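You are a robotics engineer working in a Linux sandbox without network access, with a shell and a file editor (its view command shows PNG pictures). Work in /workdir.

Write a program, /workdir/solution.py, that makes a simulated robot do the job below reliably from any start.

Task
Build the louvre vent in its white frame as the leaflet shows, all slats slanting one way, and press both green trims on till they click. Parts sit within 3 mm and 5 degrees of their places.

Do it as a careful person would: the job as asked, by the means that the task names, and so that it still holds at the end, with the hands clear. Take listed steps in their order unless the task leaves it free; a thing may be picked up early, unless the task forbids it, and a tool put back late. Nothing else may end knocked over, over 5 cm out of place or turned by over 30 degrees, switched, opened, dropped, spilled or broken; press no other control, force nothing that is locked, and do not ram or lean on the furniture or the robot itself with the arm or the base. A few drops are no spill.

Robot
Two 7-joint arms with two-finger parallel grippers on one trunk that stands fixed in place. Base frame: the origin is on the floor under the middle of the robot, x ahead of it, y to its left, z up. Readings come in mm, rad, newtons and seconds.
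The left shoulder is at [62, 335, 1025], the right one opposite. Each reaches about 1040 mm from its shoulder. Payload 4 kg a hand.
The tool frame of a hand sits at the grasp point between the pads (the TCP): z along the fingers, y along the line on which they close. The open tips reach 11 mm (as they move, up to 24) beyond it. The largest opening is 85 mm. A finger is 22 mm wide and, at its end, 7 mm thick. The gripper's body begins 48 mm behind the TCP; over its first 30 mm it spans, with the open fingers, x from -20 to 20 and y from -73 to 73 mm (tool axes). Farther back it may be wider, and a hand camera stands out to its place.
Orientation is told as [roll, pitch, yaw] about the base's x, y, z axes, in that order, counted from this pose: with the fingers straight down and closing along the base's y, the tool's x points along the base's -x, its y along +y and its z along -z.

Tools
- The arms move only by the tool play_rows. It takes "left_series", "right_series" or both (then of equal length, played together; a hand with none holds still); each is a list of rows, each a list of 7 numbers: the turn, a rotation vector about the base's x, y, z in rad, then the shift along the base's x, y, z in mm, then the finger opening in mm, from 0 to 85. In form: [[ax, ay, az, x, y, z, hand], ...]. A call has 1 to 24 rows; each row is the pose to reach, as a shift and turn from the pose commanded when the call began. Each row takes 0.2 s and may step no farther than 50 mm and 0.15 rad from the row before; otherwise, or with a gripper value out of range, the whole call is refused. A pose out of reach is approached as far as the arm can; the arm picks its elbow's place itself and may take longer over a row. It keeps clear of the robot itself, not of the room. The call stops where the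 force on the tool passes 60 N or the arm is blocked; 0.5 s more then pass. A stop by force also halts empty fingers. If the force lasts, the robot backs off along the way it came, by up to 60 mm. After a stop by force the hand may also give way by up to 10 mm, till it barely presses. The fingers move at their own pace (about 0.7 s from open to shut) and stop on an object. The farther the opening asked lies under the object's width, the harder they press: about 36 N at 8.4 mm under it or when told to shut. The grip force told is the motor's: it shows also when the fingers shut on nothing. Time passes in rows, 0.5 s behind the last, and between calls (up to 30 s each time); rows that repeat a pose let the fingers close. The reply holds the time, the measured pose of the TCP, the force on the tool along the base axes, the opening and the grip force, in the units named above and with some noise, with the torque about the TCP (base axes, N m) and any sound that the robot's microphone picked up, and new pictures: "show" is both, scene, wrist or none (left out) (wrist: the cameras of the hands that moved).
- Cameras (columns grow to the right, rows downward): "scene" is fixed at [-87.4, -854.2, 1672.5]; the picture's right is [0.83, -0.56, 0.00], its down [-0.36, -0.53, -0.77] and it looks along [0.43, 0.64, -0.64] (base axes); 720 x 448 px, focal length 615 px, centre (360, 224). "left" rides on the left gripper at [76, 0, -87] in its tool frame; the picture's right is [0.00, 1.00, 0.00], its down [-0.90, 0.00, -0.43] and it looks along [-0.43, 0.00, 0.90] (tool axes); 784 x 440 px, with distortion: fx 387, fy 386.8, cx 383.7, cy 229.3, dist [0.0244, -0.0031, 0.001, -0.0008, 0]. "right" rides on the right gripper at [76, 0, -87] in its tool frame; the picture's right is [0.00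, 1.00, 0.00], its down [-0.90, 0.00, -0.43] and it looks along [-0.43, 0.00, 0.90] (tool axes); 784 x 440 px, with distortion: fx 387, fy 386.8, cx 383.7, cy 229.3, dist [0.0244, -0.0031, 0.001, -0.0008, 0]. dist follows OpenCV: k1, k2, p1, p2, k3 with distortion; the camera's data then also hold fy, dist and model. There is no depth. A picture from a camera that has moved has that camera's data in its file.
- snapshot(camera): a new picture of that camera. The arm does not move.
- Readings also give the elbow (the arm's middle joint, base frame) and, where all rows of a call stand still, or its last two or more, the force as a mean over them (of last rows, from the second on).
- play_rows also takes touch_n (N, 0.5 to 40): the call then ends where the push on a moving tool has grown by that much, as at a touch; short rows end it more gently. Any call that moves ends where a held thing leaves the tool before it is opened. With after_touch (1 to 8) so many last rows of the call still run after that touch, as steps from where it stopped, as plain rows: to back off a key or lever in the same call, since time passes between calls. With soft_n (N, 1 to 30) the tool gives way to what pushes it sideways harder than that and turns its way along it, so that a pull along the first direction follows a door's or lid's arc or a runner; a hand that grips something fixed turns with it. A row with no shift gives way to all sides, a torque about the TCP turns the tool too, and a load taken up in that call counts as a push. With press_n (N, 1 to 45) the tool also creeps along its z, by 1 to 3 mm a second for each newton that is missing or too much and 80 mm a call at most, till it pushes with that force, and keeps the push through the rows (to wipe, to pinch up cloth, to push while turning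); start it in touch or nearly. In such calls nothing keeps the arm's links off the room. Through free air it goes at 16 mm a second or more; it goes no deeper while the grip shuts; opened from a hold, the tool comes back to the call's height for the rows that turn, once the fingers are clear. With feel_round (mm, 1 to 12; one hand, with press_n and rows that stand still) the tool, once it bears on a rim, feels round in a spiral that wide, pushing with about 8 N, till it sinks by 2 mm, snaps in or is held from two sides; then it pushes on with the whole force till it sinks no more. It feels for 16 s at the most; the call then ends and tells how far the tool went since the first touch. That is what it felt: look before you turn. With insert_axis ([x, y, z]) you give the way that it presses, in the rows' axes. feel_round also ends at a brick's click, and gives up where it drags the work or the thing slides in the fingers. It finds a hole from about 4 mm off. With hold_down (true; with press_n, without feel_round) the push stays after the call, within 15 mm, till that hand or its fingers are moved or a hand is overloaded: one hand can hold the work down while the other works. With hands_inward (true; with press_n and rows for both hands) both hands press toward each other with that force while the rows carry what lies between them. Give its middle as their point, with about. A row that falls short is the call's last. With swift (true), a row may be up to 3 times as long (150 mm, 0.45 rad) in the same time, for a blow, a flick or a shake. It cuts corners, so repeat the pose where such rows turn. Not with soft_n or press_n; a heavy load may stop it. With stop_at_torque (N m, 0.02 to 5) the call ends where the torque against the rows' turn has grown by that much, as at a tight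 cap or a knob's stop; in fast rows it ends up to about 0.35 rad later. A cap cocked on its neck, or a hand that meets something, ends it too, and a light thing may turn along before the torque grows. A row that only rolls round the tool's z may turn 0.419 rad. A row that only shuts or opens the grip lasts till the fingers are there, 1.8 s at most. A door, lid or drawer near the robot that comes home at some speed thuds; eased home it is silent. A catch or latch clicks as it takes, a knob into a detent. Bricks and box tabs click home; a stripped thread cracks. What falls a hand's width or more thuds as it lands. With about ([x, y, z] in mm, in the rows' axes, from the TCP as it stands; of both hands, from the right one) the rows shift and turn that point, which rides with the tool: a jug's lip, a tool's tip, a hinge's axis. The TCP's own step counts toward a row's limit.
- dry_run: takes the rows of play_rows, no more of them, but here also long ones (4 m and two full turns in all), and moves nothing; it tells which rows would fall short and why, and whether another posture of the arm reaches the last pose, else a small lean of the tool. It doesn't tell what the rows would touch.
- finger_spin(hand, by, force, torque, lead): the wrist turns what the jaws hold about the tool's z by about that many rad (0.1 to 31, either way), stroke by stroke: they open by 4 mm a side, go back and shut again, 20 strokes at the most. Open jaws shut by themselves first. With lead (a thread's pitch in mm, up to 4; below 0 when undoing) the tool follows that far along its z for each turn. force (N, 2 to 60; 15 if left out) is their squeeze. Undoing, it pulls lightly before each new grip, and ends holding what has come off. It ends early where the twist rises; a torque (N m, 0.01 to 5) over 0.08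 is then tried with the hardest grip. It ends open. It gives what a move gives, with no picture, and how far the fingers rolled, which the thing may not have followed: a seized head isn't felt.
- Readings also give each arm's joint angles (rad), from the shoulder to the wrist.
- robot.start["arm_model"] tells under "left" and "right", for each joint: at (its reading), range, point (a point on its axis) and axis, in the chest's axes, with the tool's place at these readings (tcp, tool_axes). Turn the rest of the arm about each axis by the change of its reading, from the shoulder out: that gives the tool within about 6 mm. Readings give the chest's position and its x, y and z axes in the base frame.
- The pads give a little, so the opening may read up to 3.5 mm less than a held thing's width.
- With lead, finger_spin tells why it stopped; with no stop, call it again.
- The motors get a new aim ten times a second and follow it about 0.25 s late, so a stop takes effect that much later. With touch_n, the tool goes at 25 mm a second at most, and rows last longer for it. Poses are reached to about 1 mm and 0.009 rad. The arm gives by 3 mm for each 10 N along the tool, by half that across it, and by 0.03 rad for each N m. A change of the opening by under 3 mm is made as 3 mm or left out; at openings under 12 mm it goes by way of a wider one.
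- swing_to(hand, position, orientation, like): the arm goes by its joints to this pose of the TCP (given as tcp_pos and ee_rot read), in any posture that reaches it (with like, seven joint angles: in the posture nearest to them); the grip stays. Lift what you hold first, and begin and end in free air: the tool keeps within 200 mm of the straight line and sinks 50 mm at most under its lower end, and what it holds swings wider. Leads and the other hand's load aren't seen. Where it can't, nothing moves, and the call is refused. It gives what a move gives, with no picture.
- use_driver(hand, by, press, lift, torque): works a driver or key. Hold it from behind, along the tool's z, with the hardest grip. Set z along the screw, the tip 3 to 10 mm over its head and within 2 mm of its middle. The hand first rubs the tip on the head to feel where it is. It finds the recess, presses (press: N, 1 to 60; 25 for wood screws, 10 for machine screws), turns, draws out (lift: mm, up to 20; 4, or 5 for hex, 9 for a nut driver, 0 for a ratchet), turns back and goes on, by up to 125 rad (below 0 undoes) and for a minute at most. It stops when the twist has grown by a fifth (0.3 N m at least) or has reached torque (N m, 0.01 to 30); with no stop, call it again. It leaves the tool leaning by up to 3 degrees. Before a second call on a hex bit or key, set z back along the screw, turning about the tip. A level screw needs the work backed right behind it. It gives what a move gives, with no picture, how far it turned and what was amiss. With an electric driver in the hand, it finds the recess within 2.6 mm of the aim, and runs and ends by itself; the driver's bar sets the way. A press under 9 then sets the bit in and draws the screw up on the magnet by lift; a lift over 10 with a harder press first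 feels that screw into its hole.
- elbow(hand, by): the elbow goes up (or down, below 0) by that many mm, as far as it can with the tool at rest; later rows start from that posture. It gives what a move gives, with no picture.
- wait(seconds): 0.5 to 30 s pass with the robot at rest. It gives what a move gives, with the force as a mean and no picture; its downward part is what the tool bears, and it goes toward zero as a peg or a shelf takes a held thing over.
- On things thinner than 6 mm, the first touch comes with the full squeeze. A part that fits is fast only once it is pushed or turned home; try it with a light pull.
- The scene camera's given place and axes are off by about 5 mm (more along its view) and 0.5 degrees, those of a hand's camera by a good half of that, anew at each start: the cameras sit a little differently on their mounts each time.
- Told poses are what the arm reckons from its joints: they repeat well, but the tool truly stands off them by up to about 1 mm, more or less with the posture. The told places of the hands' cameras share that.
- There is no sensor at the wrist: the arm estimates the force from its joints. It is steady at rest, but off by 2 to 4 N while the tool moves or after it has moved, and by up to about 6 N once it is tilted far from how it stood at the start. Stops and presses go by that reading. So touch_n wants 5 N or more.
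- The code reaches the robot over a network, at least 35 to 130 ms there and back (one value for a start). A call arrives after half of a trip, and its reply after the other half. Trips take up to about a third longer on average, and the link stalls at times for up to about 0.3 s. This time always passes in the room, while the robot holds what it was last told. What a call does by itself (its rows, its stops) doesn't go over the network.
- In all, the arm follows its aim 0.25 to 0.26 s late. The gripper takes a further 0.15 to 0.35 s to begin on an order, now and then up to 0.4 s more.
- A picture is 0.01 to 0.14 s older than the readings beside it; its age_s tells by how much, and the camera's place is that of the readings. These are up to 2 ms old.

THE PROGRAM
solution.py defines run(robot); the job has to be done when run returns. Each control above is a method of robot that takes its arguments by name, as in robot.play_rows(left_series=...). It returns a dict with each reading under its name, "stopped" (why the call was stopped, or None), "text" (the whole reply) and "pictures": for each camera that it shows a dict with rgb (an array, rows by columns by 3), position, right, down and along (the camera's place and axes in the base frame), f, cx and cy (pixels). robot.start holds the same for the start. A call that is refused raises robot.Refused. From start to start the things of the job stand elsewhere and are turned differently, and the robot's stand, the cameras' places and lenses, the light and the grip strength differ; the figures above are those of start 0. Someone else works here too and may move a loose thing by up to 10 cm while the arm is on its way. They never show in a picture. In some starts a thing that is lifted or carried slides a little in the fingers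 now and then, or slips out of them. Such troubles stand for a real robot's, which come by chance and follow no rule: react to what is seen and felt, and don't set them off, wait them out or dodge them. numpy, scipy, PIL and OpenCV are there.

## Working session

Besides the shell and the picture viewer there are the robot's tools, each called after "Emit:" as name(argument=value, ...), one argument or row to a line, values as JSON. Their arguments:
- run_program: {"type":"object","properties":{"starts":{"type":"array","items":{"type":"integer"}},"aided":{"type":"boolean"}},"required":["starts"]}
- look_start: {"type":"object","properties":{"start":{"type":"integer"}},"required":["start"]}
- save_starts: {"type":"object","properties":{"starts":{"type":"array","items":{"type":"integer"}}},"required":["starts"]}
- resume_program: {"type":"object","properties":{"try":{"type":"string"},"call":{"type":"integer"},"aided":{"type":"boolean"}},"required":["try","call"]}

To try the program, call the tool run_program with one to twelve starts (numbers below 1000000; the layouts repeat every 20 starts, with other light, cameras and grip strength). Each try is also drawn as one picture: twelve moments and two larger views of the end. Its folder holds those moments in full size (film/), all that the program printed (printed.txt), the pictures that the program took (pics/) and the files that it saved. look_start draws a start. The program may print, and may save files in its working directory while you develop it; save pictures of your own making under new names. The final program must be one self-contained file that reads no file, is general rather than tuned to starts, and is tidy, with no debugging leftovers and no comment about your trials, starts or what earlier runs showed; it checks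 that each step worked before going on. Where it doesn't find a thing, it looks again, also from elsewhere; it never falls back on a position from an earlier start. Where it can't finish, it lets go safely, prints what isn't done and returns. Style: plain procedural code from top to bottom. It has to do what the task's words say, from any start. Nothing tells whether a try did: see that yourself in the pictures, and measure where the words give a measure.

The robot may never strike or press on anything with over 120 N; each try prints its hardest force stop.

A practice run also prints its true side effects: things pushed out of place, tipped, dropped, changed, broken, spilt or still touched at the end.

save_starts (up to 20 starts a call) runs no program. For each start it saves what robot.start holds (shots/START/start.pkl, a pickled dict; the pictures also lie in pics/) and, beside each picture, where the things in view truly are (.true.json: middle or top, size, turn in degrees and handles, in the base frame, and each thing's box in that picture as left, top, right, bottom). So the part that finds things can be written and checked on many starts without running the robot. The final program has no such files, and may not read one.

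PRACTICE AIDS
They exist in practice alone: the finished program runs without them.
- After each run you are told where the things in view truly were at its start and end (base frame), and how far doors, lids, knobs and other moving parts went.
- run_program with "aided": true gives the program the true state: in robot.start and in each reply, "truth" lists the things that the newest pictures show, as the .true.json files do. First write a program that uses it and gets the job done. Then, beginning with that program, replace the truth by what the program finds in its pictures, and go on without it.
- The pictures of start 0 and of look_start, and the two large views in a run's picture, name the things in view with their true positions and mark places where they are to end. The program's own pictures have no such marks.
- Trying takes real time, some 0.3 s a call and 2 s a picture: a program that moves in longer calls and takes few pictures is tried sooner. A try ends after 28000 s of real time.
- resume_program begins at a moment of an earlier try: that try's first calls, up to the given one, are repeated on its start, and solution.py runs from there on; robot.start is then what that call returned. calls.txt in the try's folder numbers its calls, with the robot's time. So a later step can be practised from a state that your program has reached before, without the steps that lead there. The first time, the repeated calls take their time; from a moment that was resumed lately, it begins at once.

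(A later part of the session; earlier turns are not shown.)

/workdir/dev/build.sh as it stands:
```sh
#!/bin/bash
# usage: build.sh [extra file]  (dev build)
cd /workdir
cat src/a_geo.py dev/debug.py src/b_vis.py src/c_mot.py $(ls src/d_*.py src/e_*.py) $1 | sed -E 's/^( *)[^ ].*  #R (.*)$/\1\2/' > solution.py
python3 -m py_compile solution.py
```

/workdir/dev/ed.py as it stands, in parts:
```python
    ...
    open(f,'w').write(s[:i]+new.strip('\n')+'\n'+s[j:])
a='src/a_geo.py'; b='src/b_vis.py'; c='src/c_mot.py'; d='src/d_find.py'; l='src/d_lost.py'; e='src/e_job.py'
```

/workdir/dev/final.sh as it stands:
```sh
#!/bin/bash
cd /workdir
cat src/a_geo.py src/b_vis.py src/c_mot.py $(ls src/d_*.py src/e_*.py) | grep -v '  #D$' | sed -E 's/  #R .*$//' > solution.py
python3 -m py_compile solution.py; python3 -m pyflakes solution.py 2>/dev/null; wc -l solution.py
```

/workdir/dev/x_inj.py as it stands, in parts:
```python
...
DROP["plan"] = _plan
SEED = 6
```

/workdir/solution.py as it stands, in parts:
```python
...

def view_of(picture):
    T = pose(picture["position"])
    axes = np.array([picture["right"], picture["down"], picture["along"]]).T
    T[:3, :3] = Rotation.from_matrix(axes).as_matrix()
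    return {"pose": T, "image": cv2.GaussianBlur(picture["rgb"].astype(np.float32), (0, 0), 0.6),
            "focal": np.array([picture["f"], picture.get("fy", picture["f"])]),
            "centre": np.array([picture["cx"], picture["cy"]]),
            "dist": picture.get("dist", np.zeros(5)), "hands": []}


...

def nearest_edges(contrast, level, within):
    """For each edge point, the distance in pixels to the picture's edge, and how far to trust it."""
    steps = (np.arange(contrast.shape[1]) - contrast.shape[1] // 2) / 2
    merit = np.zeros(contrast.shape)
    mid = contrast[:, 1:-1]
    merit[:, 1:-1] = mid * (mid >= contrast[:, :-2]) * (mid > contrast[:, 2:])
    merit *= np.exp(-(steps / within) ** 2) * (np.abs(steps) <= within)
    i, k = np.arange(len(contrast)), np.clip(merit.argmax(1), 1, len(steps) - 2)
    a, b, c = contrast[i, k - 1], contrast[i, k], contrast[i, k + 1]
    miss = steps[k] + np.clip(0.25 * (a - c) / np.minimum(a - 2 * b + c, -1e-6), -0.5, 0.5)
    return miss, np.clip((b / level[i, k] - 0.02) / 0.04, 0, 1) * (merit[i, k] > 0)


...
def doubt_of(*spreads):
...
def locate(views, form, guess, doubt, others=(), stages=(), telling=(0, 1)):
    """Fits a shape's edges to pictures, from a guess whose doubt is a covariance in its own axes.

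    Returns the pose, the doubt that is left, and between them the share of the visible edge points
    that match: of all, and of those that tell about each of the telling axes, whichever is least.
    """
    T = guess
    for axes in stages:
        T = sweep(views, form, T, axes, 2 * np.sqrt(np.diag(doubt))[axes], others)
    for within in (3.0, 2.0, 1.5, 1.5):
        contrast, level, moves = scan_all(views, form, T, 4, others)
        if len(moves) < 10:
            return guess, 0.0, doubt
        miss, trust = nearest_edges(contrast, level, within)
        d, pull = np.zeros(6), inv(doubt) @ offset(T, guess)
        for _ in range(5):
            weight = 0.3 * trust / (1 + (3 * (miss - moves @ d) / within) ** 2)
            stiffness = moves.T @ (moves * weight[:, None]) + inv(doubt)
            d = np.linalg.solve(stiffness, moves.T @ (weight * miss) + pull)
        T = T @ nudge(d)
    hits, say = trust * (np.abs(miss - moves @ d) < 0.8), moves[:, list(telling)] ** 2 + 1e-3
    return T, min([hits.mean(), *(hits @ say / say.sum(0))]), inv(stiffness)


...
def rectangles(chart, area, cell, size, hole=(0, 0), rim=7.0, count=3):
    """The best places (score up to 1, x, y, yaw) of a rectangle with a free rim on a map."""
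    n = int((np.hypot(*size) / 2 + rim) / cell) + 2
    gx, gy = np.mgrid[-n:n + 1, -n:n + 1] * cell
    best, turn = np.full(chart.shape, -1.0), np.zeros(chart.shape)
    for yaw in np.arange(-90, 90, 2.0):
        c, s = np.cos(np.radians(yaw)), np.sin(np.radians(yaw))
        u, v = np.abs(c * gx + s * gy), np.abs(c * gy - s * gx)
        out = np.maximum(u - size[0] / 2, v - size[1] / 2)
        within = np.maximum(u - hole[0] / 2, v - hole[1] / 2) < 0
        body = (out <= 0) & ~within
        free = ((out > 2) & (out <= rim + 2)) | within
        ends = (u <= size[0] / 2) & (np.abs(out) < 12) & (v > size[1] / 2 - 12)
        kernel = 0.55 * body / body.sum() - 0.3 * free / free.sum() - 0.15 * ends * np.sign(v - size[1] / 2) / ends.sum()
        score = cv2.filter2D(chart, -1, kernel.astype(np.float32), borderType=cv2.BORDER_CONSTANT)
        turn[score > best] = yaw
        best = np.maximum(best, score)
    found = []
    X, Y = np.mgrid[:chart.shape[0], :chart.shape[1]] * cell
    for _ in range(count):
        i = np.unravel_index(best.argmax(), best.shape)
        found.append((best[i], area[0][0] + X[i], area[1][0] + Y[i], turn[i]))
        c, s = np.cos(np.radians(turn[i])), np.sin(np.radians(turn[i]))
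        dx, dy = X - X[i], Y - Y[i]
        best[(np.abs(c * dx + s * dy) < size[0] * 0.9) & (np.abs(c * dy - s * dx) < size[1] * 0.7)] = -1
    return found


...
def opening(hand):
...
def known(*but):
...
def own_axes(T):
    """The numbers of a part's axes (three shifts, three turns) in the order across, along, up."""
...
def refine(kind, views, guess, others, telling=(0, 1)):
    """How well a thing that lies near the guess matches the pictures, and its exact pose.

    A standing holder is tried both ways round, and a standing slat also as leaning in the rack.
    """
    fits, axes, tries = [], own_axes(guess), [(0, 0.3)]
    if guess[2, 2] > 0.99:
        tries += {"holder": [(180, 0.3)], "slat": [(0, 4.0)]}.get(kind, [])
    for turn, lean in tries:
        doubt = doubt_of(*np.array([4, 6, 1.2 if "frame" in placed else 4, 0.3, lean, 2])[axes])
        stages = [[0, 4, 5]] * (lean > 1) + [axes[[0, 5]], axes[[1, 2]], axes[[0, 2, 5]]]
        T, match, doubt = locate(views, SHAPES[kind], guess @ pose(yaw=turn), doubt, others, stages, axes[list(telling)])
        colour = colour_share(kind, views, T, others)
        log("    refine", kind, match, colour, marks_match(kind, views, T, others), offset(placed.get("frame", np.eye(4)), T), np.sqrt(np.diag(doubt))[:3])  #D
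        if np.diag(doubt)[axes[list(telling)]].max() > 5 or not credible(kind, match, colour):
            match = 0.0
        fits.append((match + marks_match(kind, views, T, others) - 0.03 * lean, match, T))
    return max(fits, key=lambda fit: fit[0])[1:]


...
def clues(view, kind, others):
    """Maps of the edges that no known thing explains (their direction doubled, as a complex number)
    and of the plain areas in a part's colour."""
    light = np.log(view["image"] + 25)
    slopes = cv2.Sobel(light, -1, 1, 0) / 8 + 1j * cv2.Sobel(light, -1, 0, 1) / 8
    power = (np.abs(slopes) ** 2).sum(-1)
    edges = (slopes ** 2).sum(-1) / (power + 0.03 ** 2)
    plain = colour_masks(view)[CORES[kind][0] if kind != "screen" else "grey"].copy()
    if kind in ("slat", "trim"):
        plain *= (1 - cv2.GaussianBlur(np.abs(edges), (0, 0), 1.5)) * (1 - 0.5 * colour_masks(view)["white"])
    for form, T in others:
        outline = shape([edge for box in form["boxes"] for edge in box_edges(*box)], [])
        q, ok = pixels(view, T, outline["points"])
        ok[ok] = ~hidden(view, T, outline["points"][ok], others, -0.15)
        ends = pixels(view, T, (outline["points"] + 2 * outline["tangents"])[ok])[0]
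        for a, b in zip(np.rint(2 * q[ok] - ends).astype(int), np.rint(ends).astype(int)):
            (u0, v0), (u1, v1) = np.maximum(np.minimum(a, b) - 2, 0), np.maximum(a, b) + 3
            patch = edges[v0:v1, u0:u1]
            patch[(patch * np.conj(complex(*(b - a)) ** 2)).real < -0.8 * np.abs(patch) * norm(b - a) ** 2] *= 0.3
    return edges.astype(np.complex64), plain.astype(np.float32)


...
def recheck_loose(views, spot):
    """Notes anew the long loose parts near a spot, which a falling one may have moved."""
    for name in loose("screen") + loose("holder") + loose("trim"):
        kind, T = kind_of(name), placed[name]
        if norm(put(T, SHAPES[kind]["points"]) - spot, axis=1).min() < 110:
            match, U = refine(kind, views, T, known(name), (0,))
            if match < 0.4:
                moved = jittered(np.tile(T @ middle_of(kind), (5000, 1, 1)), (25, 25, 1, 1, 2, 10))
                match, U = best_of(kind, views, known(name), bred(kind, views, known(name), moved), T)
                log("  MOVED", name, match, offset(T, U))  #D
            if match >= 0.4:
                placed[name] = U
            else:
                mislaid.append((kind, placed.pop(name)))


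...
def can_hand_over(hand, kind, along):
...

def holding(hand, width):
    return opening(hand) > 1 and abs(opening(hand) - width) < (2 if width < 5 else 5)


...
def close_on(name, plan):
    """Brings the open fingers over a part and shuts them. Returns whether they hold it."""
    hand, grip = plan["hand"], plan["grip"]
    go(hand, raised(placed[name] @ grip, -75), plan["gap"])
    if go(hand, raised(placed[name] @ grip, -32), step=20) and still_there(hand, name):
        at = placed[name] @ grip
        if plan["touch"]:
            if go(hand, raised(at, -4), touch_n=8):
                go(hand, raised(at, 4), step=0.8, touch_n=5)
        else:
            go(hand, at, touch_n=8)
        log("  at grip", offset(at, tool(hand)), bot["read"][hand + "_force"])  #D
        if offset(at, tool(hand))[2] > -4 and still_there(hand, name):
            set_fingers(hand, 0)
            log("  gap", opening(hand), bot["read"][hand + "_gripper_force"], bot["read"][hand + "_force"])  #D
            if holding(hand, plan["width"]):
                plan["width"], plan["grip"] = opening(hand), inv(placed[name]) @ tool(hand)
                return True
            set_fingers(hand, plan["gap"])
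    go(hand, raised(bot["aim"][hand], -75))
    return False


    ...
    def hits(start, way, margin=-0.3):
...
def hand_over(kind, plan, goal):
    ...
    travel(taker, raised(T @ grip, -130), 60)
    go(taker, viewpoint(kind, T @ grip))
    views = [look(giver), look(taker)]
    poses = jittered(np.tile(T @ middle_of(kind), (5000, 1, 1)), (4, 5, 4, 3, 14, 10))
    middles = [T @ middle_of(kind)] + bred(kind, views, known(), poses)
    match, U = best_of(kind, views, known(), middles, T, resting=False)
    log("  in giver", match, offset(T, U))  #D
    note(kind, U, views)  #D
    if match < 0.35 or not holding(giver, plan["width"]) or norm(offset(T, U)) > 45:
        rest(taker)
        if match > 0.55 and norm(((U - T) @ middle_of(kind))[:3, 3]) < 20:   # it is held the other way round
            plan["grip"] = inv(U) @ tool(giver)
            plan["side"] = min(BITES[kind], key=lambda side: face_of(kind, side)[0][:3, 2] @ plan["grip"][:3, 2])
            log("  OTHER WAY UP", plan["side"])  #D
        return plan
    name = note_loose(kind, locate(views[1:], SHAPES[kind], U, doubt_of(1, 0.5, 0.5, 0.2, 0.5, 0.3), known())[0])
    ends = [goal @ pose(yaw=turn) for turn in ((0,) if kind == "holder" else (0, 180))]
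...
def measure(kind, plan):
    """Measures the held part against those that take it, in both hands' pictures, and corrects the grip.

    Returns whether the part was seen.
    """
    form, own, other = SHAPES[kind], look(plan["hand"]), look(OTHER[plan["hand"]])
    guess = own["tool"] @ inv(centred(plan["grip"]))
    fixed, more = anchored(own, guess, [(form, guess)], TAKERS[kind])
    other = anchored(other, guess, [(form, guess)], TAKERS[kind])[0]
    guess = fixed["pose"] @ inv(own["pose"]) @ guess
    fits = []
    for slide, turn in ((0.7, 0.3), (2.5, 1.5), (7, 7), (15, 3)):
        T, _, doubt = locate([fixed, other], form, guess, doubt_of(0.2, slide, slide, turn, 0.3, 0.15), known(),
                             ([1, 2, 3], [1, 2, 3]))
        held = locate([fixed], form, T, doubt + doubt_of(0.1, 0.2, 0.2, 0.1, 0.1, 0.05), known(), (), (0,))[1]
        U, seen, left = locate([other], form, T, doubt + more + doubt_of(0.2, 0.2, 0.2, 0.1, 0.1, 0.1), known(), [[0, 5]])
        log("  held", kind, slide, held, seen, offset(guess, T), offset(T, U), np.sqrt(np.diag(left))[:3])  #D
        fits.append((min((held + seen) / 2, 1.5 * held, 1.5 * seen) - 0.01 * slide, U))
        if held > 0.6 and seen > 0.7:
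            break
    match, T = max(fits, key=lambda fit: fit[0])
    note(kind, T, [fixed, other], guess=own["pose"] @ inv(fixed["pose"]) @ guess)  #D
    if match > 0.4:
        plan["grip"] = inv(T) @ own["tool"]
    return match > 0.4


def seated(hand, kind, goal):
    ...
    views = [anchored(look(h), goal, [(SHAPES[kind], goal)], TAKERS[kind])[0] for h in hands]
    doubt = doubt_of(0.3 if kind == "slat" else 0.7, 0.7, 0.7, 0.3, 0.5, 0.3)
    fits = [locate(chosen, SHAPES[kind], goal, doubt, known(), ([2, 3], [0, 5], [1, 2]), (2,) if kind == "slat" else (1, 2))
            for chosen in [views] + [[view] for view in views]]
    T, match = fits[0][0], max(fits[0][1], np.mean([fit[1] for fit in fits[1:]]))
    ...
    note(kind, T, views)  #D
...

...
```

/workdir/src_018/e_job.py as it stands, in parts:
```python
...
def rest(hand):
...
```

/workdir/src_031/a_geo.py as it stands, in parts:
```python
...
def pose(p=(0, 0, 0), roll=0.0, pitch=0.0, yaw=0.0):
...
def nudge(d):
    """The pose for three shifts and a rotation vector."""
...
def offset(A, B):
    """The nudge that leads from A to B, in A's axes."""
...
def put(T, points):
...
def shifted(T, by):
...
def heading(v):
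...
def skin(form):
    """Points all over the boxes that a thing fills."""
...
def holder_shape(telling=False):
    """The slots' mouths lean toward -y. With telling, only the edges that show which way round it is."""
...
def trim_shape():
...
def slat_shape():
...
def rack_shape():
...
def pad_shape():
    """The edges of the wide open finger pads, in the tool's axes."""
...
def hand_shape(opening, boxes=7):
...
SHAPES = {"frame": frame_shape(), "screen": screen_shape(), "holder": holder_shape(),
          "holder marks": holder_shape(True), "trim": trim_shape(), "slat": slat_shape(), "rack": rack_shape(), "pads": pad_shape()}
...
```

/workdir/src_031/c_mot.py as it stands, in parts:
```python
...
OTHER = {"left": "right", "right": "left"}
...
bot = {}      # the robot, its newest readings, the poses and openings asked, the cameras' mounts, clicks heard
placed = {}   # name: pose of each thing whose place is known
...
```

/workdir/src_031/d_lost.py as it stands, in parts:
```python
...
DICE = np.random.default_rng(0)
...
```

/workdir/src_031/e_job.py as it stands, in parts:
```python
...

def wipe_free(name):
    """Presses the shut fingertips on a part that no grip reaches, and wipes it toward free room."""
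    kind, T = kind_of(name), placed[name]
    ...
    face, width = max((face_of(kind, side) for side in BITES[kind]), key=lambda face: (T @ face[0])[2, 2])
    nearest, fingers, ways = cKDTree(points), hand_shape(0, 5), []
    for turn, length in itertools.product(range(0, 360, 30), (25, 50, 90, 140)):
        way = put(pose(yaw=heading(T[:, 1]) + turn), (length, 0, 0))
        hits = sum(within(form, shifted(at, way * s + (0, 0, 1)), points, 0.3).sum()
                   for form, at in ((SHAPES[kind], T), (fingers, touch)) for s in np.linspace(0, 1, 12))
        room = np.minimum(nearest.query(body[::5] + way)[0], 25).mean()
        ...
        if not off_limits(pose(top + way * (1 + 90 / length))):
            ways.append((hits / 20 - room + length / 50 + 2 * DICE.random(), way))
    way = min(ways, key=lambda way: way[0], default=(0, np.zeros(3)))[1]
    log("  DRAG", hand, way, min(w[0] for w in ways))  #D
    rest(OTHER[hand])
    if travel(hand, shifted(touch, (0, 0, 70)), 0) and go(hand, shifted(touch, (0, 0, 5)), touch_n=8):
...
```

View /workdir/m0.png

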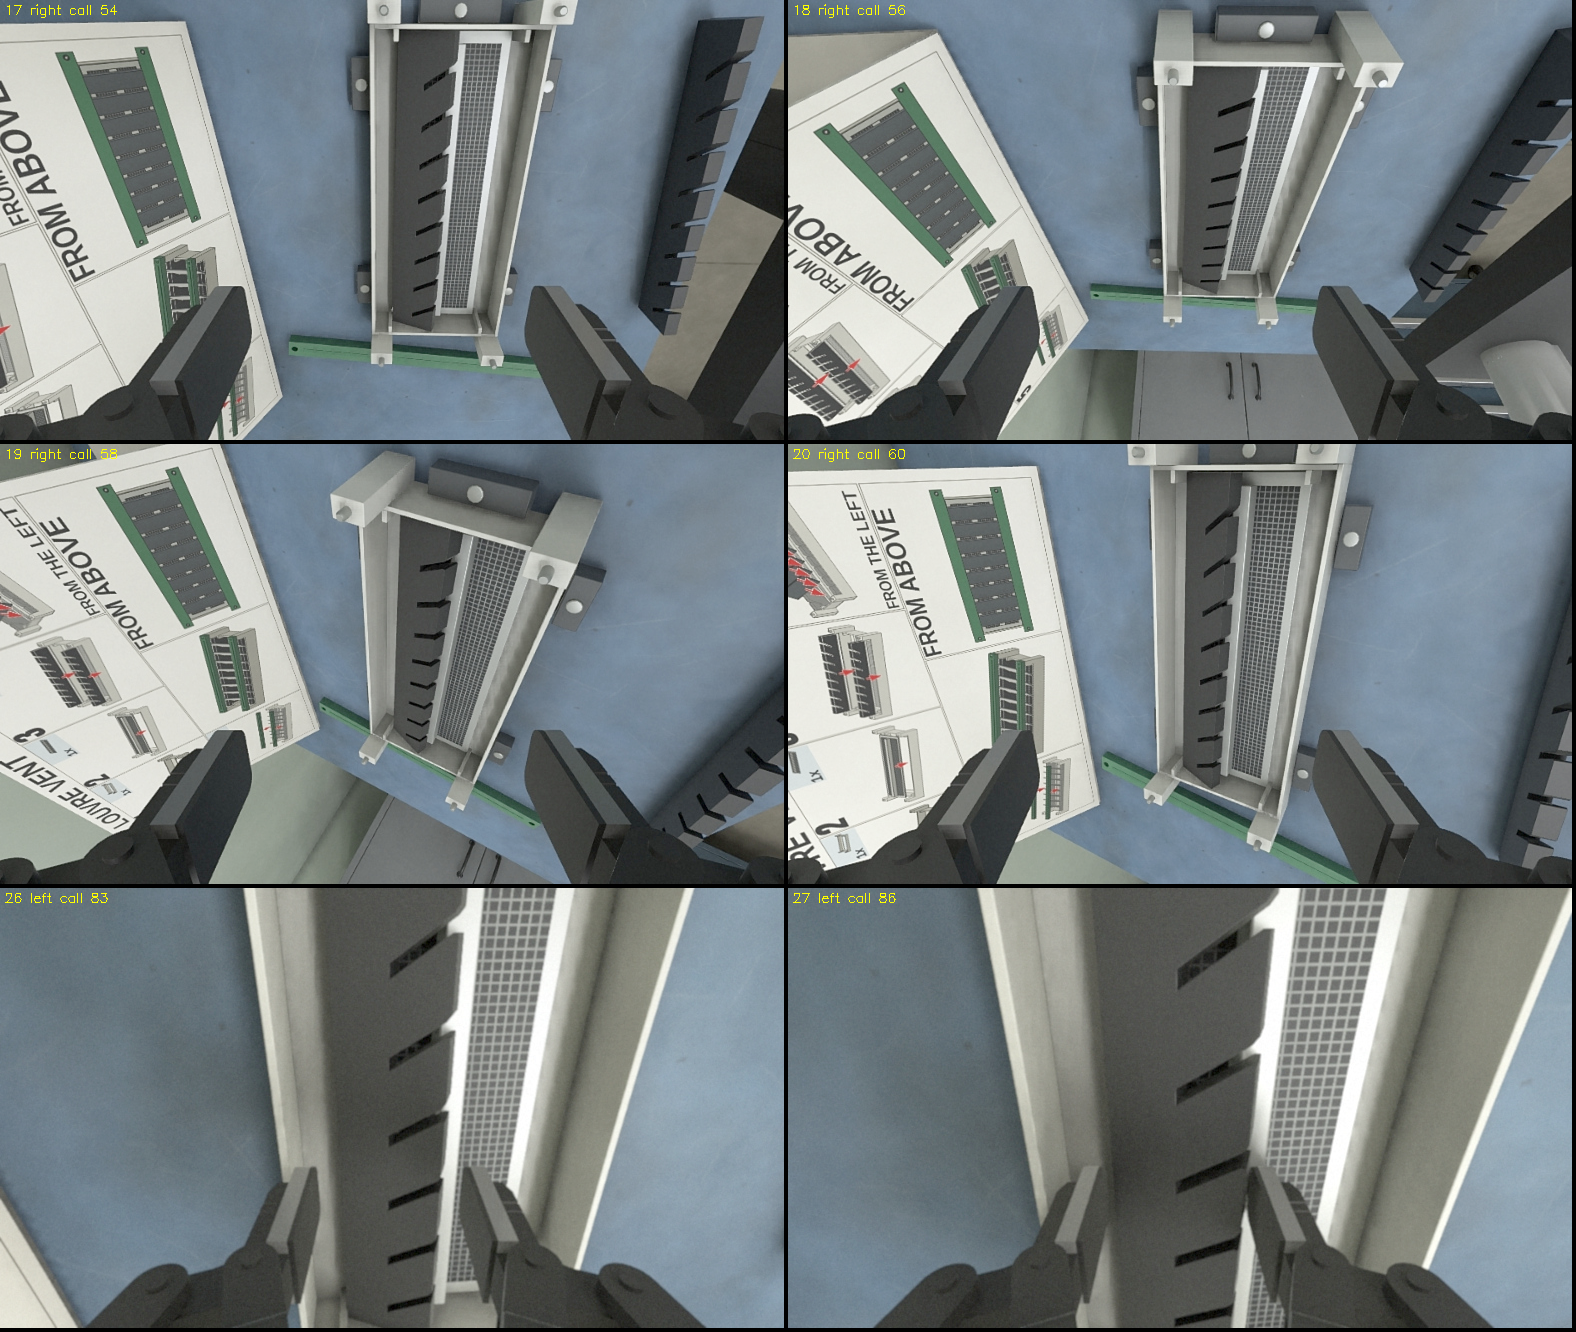

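```bash
cd /workdir && cat dev/res2.py && python3 - <<'E'
from dev.ed import *
sub(e,'''        way = put(pose(yaw=heading(T[:, 1]) + turn), (length, 0, 0))
''','''        way = put(pose(yaw=heading(T[:, 1]) + turn), (length, 0, 0))
        way[2] = np.clip(-way @ normal / normal[2], 0, 15)   # a tilted part slides up over what props it
''')
sub(e,'''    nearest, fingers, ways = cKDTree(points), hand_shape(0, 5), []
''','''    nearest, normal, fingers, ways = cKDTree(points), (T @ face)[:3, 2], hand_shape(0, 5), []
''')
sub(e,'(25, 50, 90, 140)','(15, 25, 50, 90, 140)')
sub(e,'def wipe_free(name):','def wipe_free(name, variety):')
sub(e,'wipe_free(name)\n','wipe_free(name, variety)\n')
sub(e,'length / 50 + 2 * DICE.random()','length / 50 + (2 + 5 * variety) * DICE.random()')
E
python3 - <<'E'
import sys
sys.argv=['x']
from dev.off import *
import dev.off as off
run='032_start13'
v=V(run,20); placed.clear(); placed.update(v['placed']); bot['read']=v['read']
placed['holder loose 1']=placed['frame']@nudge(np.array([ 42.28,0.35,12.22,0.11,-67.67,0.02]))
src=open('src/e_job.py').read()
i=src.index('def wipe_free'); j=src.index('    rest(OTHER[hand])',i)
exec(src[i:j]+'    for w in sorted(ways,key=lambda w:w[0])[:8]: print(w)\n',off.__dict__)
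off.wipe_free('holder loose 1',0)
E
```

```text
# resume build from a view: res2.py RUN VIEW KIND x y yaw [STOP]
import sys,pickle,subprocess
from dev.off import *
run,n,kind=sys.argv[1],int(sys.argv[2]),sys.argv[3]
v=V(run,n); bot['read']=v['read']
st={'placed':v['placed'],'mount':v['mount'],'aim':{h:tool(h) for h in OTHER},'grip':{h:85 for h in OTHER},'calls':v['call']}
x,y,yaw=map(float,sys.argv[4:7])
last=v['placed']['frame']@pose((x,y,0),yaw=yaw)
open('dev/x_res.py','w').write('\nRESUME = %r\nSTOP = %s\nmislaid.append((%r, np.array(%r)))\n'%(pickle.dumps(st),sys.argv[7] if len(sys.argv)>7 else 99,kind,last.tolist()))
subprocess.run(['dev/build.sh','dev/x_res.py']); print('call',v['call'],[k for k in v['placed'] if 'loose' not in k])
  DRAG right [-25.    -0.03  10.27] -25.73
(np.float64(-25.725468464563686), array([-25.  ,  -0.03,  10.27]))
(np.float64(-10.183588991737537), array([-15.  ,  -0.02,   6.16]))
(np.float64(24.040971285229535), array([15.  ,  0.02,  0.  ]))
(np.float64(46.09105204915553), array([-21.63, -12.53,   8.88]))
(np.float64(48.53454463455472), array([  0.02, -15.  ,   0.  ]))
(np.float64(49.39916844657441), array([-12.98,  -7.52,   5.33]))
(np.float64(53.257316269711126), array([-21.67,  12.47,   8.91]))
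(np.float64(54.60806570573171), array([  0.03, -25.  ,   0.  ]))
```

```bash
cd /workdir && python3 -m dev.res2 032_start13 20 holder 20 0 0 3
```

```text
call 60 ['frame', 'rack', 'screen']
```

Emit:
resume_program(
  try="runs/032_start13",
  call=60,
)

```text
start 13: the program ran to its end; ended at 480 s after 112 calls; force stops 0; side effects: none; picture: runs/033_start13/film.png
truly, at the start (base frame, mm): insect screen middle [475.0, 287.0, 749.0], turned -7.0 degrees; slat holder middle [349.0, -39.0, 762.0], turned -82.0 degrees; slat holder middle [423.0, -24.0, 762.0], turned -91.0 degrees; louvre slat middle [399.0, -332.0, 769.0], turned 0.0 degrees; louvre slat middle [433.0, -332.0, 769.0], turned 0.0 degrees; louvre slat middle [467.0, -332.0, 769.0], turned 0.0 degrees; louvre slat middle [501.0, -332.0, 769.0], turned 0.0 degrees; louvre slat middle [535.0, -332.0, 769.0], turned 0.0 degrees; louvre slat middle [569.0, -332.0, 769.0], turned 0.0 degrees; louvre slat middle [603.0, -332.0, 769.0], turned 0.0 degrees; louvre slat middle [637.0, -332.0, 769.0], turned 0.0 degrees; cover trim middle [565.0, 174.0, 746.0], turned -6.0 degrees; cover trim middle [490.0, -242.0, 746.0], turned 0.0 degrees; louvre frame middle [558.0, -30.0, 775.0], turned -90.0 degrees
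truly, at the end (base frame, mm): insect screen middle [557.0, -30.0, 752.0], turned -90.0 degrees; slat holder middle [504.0, -29.0, 765.0], turned -90.0 degrees; slat holder middle [614.0, -30.0, 765.0], turned -90.0 degrees; louvre slat middle [399.0, -332.0, 769.0], turned 0.0 degrees; louvre slat middle [433.0, -332.0, 769.0], turned 0.0 degrees; louvre slat middle [467.0, -332.0, 769.0], turned 0.0 degrees; louvre slat middle [501.0, -332.0, 769.0], turned 0.0 degrees; louvre slat middle [535.0, -332.0, 769.0], turned 0.0 degrees; louvre slat middle [569.0, -332.0, 769.0], turned 0.0 degrees; louvre slat middle [603.0, -332.0, 769.0], turned 0.0 degrees; louvre slat middle [637.0, -332.0, 769.0], turned 0.0 degrees; cover trim middle [565.0, 174.0, 746.0], turned -6.0 degrees; cover trim middle [490.0, -242.0, 746.0], turned 0.0 degrees; louvre frame middle [559.0, -29.0, 775.0], turned -90.0 degrees
The vent is built.
```

```bash
cd /workdir && dev/lg 033_start13 "STEP holder" | head -50
```

```text
[60 142] STEP holder far
[68 155]   FOUND holder 0.86 [ 42.23   0.16  12.36   0.07 -67.51   0.07] up [0.92 0.   0.38]
[68 155]   plan holder loose 1 None
[68 155]   DRAG right [-25.    -0.04  10.35] -26.33
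[72 196]    reply play_rows ["stopped in row 9 (right hand): TOUCH"]
[73 201]   dragged [-23.92  -0.54   2.69] [3.6, -0.7, 2.4]
[83 218]   FOUND holder 0.86 [ 42.42  -0.57  12.38   0.01 -67.98  -0.04] up [0.93 0.   0.37]
[83 218]   plan holder loose 1 None
[83 218]   DRAG right [-25.     0.01  10.11] -25.53
[87 258]    reply play_rows ["stopped in row 9 (right hand): TOUCH"]
[88 263]   dragged [-23.44   0.26   2.99] [3.9, 0.0, 4.1]
[98 280]   FOUND holder 0.81 [ 24.54  -0.57  25.51   0.19 -88.06  -0.19] up [1.   0.   0.03]
[98 280]   plan holder loose 1 7.48 right side 90 [-33.33   0.     0.    12.    25.17   9.5  -90.  ]
[101 319]   near look holder loose 1 0.76 [ 0.46 -0.45 -0.45  0.01  0.01  0.11]
[105 325]   at grip [-0.1  -0.11  0.42 -0.12 -0.02  0.05] [0.6, 1.3, -0.2]
[107 327]   gap 44.00 32.70 [0.8, 1.2, -0.1]
[113 344]   in giver 0.74 [-5.14 -0.86  1.12 -0.16 -0.71  4.55]
[117 370]   at grip [-0.41 -0.31  0.17 -0.09 -0.11 -0.09] [0.9, 1.4, 0.9]
[119 372]   gap 11.90 33.00 [-0.1, 1.5, 1.6]
[127 391]   held holder 0.70 0.73 0.92 [-0.16 -0.31 -0.19  0.07  0.09 -0.14] [-0.18  0.02 -0.12 -0.04  0.03  0.06] [0.14 0.46 0.27]
[127 391]   slid [ 0.22  0.41 -0.24 -0.16 -0.01 -0.17]
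[128 394]   before [ 0.12  0.2  36.55  0.22  0.16  0.04] [0.2, 0.1, 0.5]
[130 401]    reply play_rows ["stopped in row 5 (left hand): TOUCH"]
[130 401]   after [ 1.61 -0.52 22.07  0.4  -0.12 -0.18] [0.2, -0.7, 0.3]
[130 401]   MISS holder
[133 404]   held holder 0.70 0.39 0.13 [-0.22  0.99 -1.44 -0.25 -0.24 -0.17] [-0.69 -0.17 -0.27  0.07 -0.15 -0.15] [0.16 0.56 0.34]
[133 404]   held holder 2.50 0.69 0.82 [-0.22  3.74 -5.81  6.32  0.03 -0.18] [-0.24  0.02  0.    0.06  0.02  0.06] [0.14 0.43 0.31]
[133 404]   slid [ 3.44  0.64 -2.99 -0.08 -6.35 -0.22]
[134 408]   before [ 0.1  -0.09 36.33  0.15 -0.05  0.01] [0.6, 1.0, 0.3]
[136 416]   after [ 0.83 -0.33 -0.05 -0.08 -0.16  0.02] [-0.3, 1.5, 2.0]
[138 418]   seated holder 0.72 [ 0.26  0.31 -0.37 -0.13  0.04  0.08] [0.67 0.64 0.8 ] 0.65
[142 424]   seated holder 0.77 [-0.06  0.14 -0.25 -0.06  0.44  0.09] [0.77 0.64 0.86] 0.78
[142 424] cpu 226.70 real 625.39
[142 424] STEP holder near
[142 424]   plan holder loose 0 2.97 right side 0 [ 0.   10.    0.   12.   42.53  9.5  98.34]
[142 424]   plan holder loose 0 2.97 right side 0 [ 0.   10.    0.   12.   42.53  9.5  98.34]
[146 433]   near look holder loose 0 0.97 [-0.19 -0.64  0.19 -0.02 -0.   -0.01]
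[150 439]   at grip [ 0.04 -0.3  -0.04  0.06  0.13  0.01] [1.2, 0.8, 1.0]
[152 441]   gap 11.90 32.40 [0.0, 1.5, -1.0]
[152 441]   INWARD 79.16
[160 455]   held holder 0.70 0.94 0.71 [-0.11 -0.09 -2.68 -0.03  0.09  0.05] [-0.35 -0.09 -0.36  0.1   0.08 -0.08] [0.2  0.63 0.38]
[160 455]   slid [-0.77 -0.28 -2.96  0.16  0.07 -0.05]
[161 458]   before [-0.   -0.31 36.7   0.11  0.28  0.12] [1.9, 2.1, -1.9]
[163 466]   after [ 0.64  0.36 -0.01 -0.    0.05  0.08] [1.0, -0.8, 3.0]
[165 467]   seated holder 0.72 [ 0.48  0.75 -0.02 -0.07 -0.04  0.06] [0.72 0.75 0.45] 0.40
[169 473]   seated holder 0.69 [ 0.55  1.11 -0.02  0.05 -0.11  0.02] [0.64 0.85 0.52] 0.43
```

```bash
cd /workdir && dev/final.sh && awk 'length>120 {print FILENAME": "FNR": "length": "$0}' solution.py; grep -n "log(\|note(\|#D\|#R\|dbg" solution.py
```

```text
1584 solution.py
solution.py: 102: 121:             ticks = [np.linspace(a, b, 2 if k == axis else int((b - a) / 3) + 2) for k, (a, b) in enumerate(zip(lo, hi))]
solution.py: 198: 132:           "holder marks": holder_shape(True), "trim": trim_shape(), "slat": slat_shape(), "rack": rack_shape(), "pads": pad_shape()}
solution.py: 395: 121:         kernel = 0.55 * body / body.sum() - 0.3 * free / free.sum() - 0.15 * ends * np.sign(v - size[1] / 2) / ends.sum()
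solution.py: 688: 121:         T, match, doubt = locate(views, SHAPES[kind], guess @ pose(yaw=turn), doubt, others, stages, axes[list(telling)])
solution.py: 882: 121:         maps = [((blur + 1) / 2 * (cv2.GaussianBlur(e.real, (0, 0), blur) + 1j * cv2.GaussianBlur(e.imag, (0, 0), blur)),
solution.py: 1253: 122:     costs = [hits(T, way) + hits(shifted(T, way), (0, 0, 45)) + 1000 * (way[2] < 0) + 5 * k for k, way in enumerate(ways)]
solution.py: 1365: 122:         U, seen, left = locate([other], form, T, doubt + more + doubt_of(0.2, 0.2, 0.2, 0.1, 0.1, 0.1), known(), [[0, 5]])
solution.py: 1380: 124:     fits = [locate(chosen, SHAPES[kind], goal, doubt, known(), ([2, 3], [0, 5], [1, 2]), (2,) if kind == "slat" else (1, 2))
solution.py: 1517: 127:             if plan["side"] and holding(plan["hand"], plan["width"]) and can_hand_over(plan["hand"], kind, plan["grip"][1, 3]):
354:        r, g, b = np.log(cv2.GaussianBlur(view["image"], (0, 0), 0.7).clip(0, 255) + 6).transpose(2, 0, 1)
658:            light = np.log(cv2.remap(view["image"].mean(-1), grid, None, cv2.INTER_LINEAR) + 5)
790:    light = np.log(view["image"] + 25)
```

```bash
cd /workdir && python3 - <<'E'
from dev.ed import *
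sub(a,'''            ticks = [np.linspace(a, b, 2 if k == axis else int((b - a) / 3) + 2) for k, (a, b) in enumerate(zip(lo, hi))]
''','''            counts = np.where(np.arange(3) == axis, 2, (hi - lo) / 3 + 2).astype(int)
            ticks = [np.linspace(a, b, n) for a, b, n in zip(lo, hi, counts)]
''')
sub(a,'''          "holder marks": holder_shape(True), "trim": trim_shape(), "slat": slat_shape(), "rack": rack_shape(), "pads": pad_shape()}''',
'''          "holder marks": holder_shape(True), "trim": trim_shape(), "slat": slat_shape(),
          "rack": rack_shape(), "pads": pad_shape()}''')
sub(b,'''        within = np.maximum(u - hole[0] / 2, v - hole[1] / 2) < 0
        body = (out <= 0) & ~within
        free = ((out > 2) & (out <= rim + 2)) | within
''','''        hollow = np.maximum(u - hole[0] / 2, v - hole[1] / 2) < 0
        body = (out <= 0) & ~hollow
        free = ((out > 2) & (out <= rim + 2)) | hollow
''')
sub(b,'''        kernel = 0.55 * body / body.sum() - 0.3 * free / free.sum() - 0.15 * ends * np.sign(v - size[1] / 2) / ends.sum()
''','''        kernel = 0.55 * body / body.sum() - 0.3 * free / free.sum()
        kernel -= 0.15 * ends * np.sign(v - size[1] / 2) / ends.sum()
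''')
sub(b,'def nearest_edges(contrast, level, within):','def nearest_edges(contrast, level, window):')
sub(b,'np.exp(-(steps / within) ** 2) * (np.abs(steps) <= within)','np.exp(-(steps / window) ** 2) * (np.abs(steps) <= window)')
sub(b,'for within in (3.0','for window in (3.0')
sub(b,'nearest_edges(contrast, level, within)','nearest_edges(contrast, level, window)')
sub(b,'(miss - moves @ d) / within)','(miss - moves @ d) / window)')
sub(d,'''    fits, axes, tries = [], own_axes(guess), [(0, 0.3)]
''','''    fits, axes, tries = [], own_axes(guess), [(0, 0.3)]
    telling = axes[list(telling)]
''')
sub(d,'stages, axes[list(telling)])','stages, telling)')
sub(d,'np.diag(doubt)[axes[list(telling)]].max()','np.diag(doubt)[telling].max()')
sub(l,'''        maps = [((blur + 1) / 2 * (cv2.GaussianBlur(e.real, (0, 0), blur) + 1j * cv2.GaussianBlur(e.imag, (0, 0), blur)),
                 cv2.GaussianBlur(c, (0, 0), blur / 2)) for e, c in sharp]
''','''        maps = [((blur + 1) / 2 * (blurred(edges.real, blur) + 1j * blurred(edges.imag, blur)),
                 blurred(plain, blur / 2)) for edges, plain in sharp]
''')
sub(l,'cv2.GaussianBlur(np.abs(edges), (0, 0), 1.5)','blurred(np.abs(edges), 1.5)')
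sub(b,'cv2.GaussianBlur(picture["rgb"].astype(np.float32), (0, 0), 0.6)','blurred(picture["rgb"].astype(np.float32), 0.6)')
sub(b,'cv2.GaussianBlur(view["image"], (0, 0), 0.7)','blurred(view["image"], 0.7)')
sub(b,'def view_of(picture):','''def blurred(image, sigma):
    return cv2.GaussianBlur(image, (0, 0), sigma)


def view_of(picture):''')
sub(e,'''    costs = [hits(T, way) + hits(shifted(T, way), (0, 0, 45)) + 1000 * (way[2] < 0) + 5 * k for k, way in enumerate(ways)]
''','''    costs = [hits(T, way) + hits(shifted(T, way), (0, 0, 45)) + 1000 * (way[2] < 0) + 5 * k
             for k, way in enumerate(ways)]
''')
sub(e,'''        U, seen, left = locate([other], form, T, doubt + more + doubt_of(0.2, 0.2, 0.2, 0.1, 0.1, 0.1), known(), [[0, 5]])
''','''        doubt += more + doubt_of(0.2, 0.2, 0.2, 0.1, 0.1, 0.1)
        U, seen, _ = locate([other], form, T, doubt, known(), [[0, 5]])
''')
sub(e,', offset(T, U), np.sqrt(np.diag(left))[:3])  #D',', offset(T, U))  #D')
sub(e,'''    doubt = doubt_of(0.3 if kind == "slat" else 0.7, 0.7, 0.7, 0.3, 0.5, 0.3)
    fits = [locate(chosen, SHAPES[kind], goal, doubt, known(), ([2, 3], [0, 5], [1, 2]), (2,) if kind == "slat" else (1, 2))
''','''    across, telling = (0.3, (2,)) if kind == "slat" else (0.7, (1, 2))
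    doubt = doubt_of(across, 0.7, 0.7, 0.3, 0.5, 0.3)
    fits = [locate(chosen, SHAPES[kind], goal, doubt, known(), ([2, 3], [0, 5], [1, 2]), telling)
''')
sub(e,'''            if plan["side"] and holding(plan["hand"], plan["width"]) and can_hand_over(plan["hand"], kind, plan["grip"][1, 3]):
''','''            if plan["side"] and still_held(plan) and can_hand_over(plan["hand"], kind, plan["grip"][1, 3]):
''')
sub(e,'''def holding(hand, width):
    return opening(hand) > 1 and abs(opening(hand) - width) < (2 if width < 5 else 5)
''','''def holding(plan):
    """Whether the fingers stand as far apart as the part is wide."""
    gap, width = opening(plan["hand"]), plan["width"]
    return gap > 1 and abs(gap - width) < (2 if width < 5 else 5)
''')
sub(e,'still_held(plan)','holding(plan)')
sub(e,'holding(plan["hand"], plan["width"])','holding(plan)',0)
sub(e,'holding(hand, plan["width"])','holding(plan)',0)
sub(e,'holding(giver, plan["width"])','holding(plan)',0)
E
grep -n "holding(" src/*.py dev/*.py; dev/final.sh;  awk 'length>120 {print FILENAME": "FNR": "length": "$0}' solution.py
python3 - <<'E'
import sys
sys.argv=['x']
from dev.off import *
old={}
exec(open('src_031/a_geo.py').read(),old)
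for k in ('frame','screen','holder','trim','slat','rack'):
    print(k,np.array_equal(skin(SHAPES[k]),old['skin'](old['SHAPES'][k])))
E
```

```text
src/e_job.py:110:def holding(plan):
src/e_job.py:151:            if holding(plan):
src/e_job.py:222:    return holding(plan)
src/e_job.py:258:    return holding(plan) and carry(kind, plan, in_hand(plan))
src/e_job.py:307:    if match < 0.35 or not holding(plan) or norm(offset(T, U)) > 45:
src/e_job.py:432:        if not holding(plan):
src/e_job.py:443:        if not holding(plan):
src/e_job.py:532:            if plan["side"] and holding(plan) and can_hand_over(plan["hand"], kind, plan["grip"][1, 3]):
src/e_job.py:540:    if holding(plan):
dev/x_drops.py:27:        if holding(hand, kind): go(hand, hover @ grip, step=15)
dev/x_drops.py:28:        if holding(hand, kind): DROP["rows"] = 0; play(hand, [bot["aim"][hand]] * 2)
1597 solution.py
frame True
screen True
holder True
trim True
slat True
rack True
```

```bash
cd /workdir && sed -i 's/^SEED = 6/SEED = 7/' dev/x_inj.py && dev/build.sh dev/x_inj.py && rm -rf src_033 && cp -r src src_033; df -h . | tail -1
```

```text
/dev/vda        252G  8.3G   73G  11% /
```

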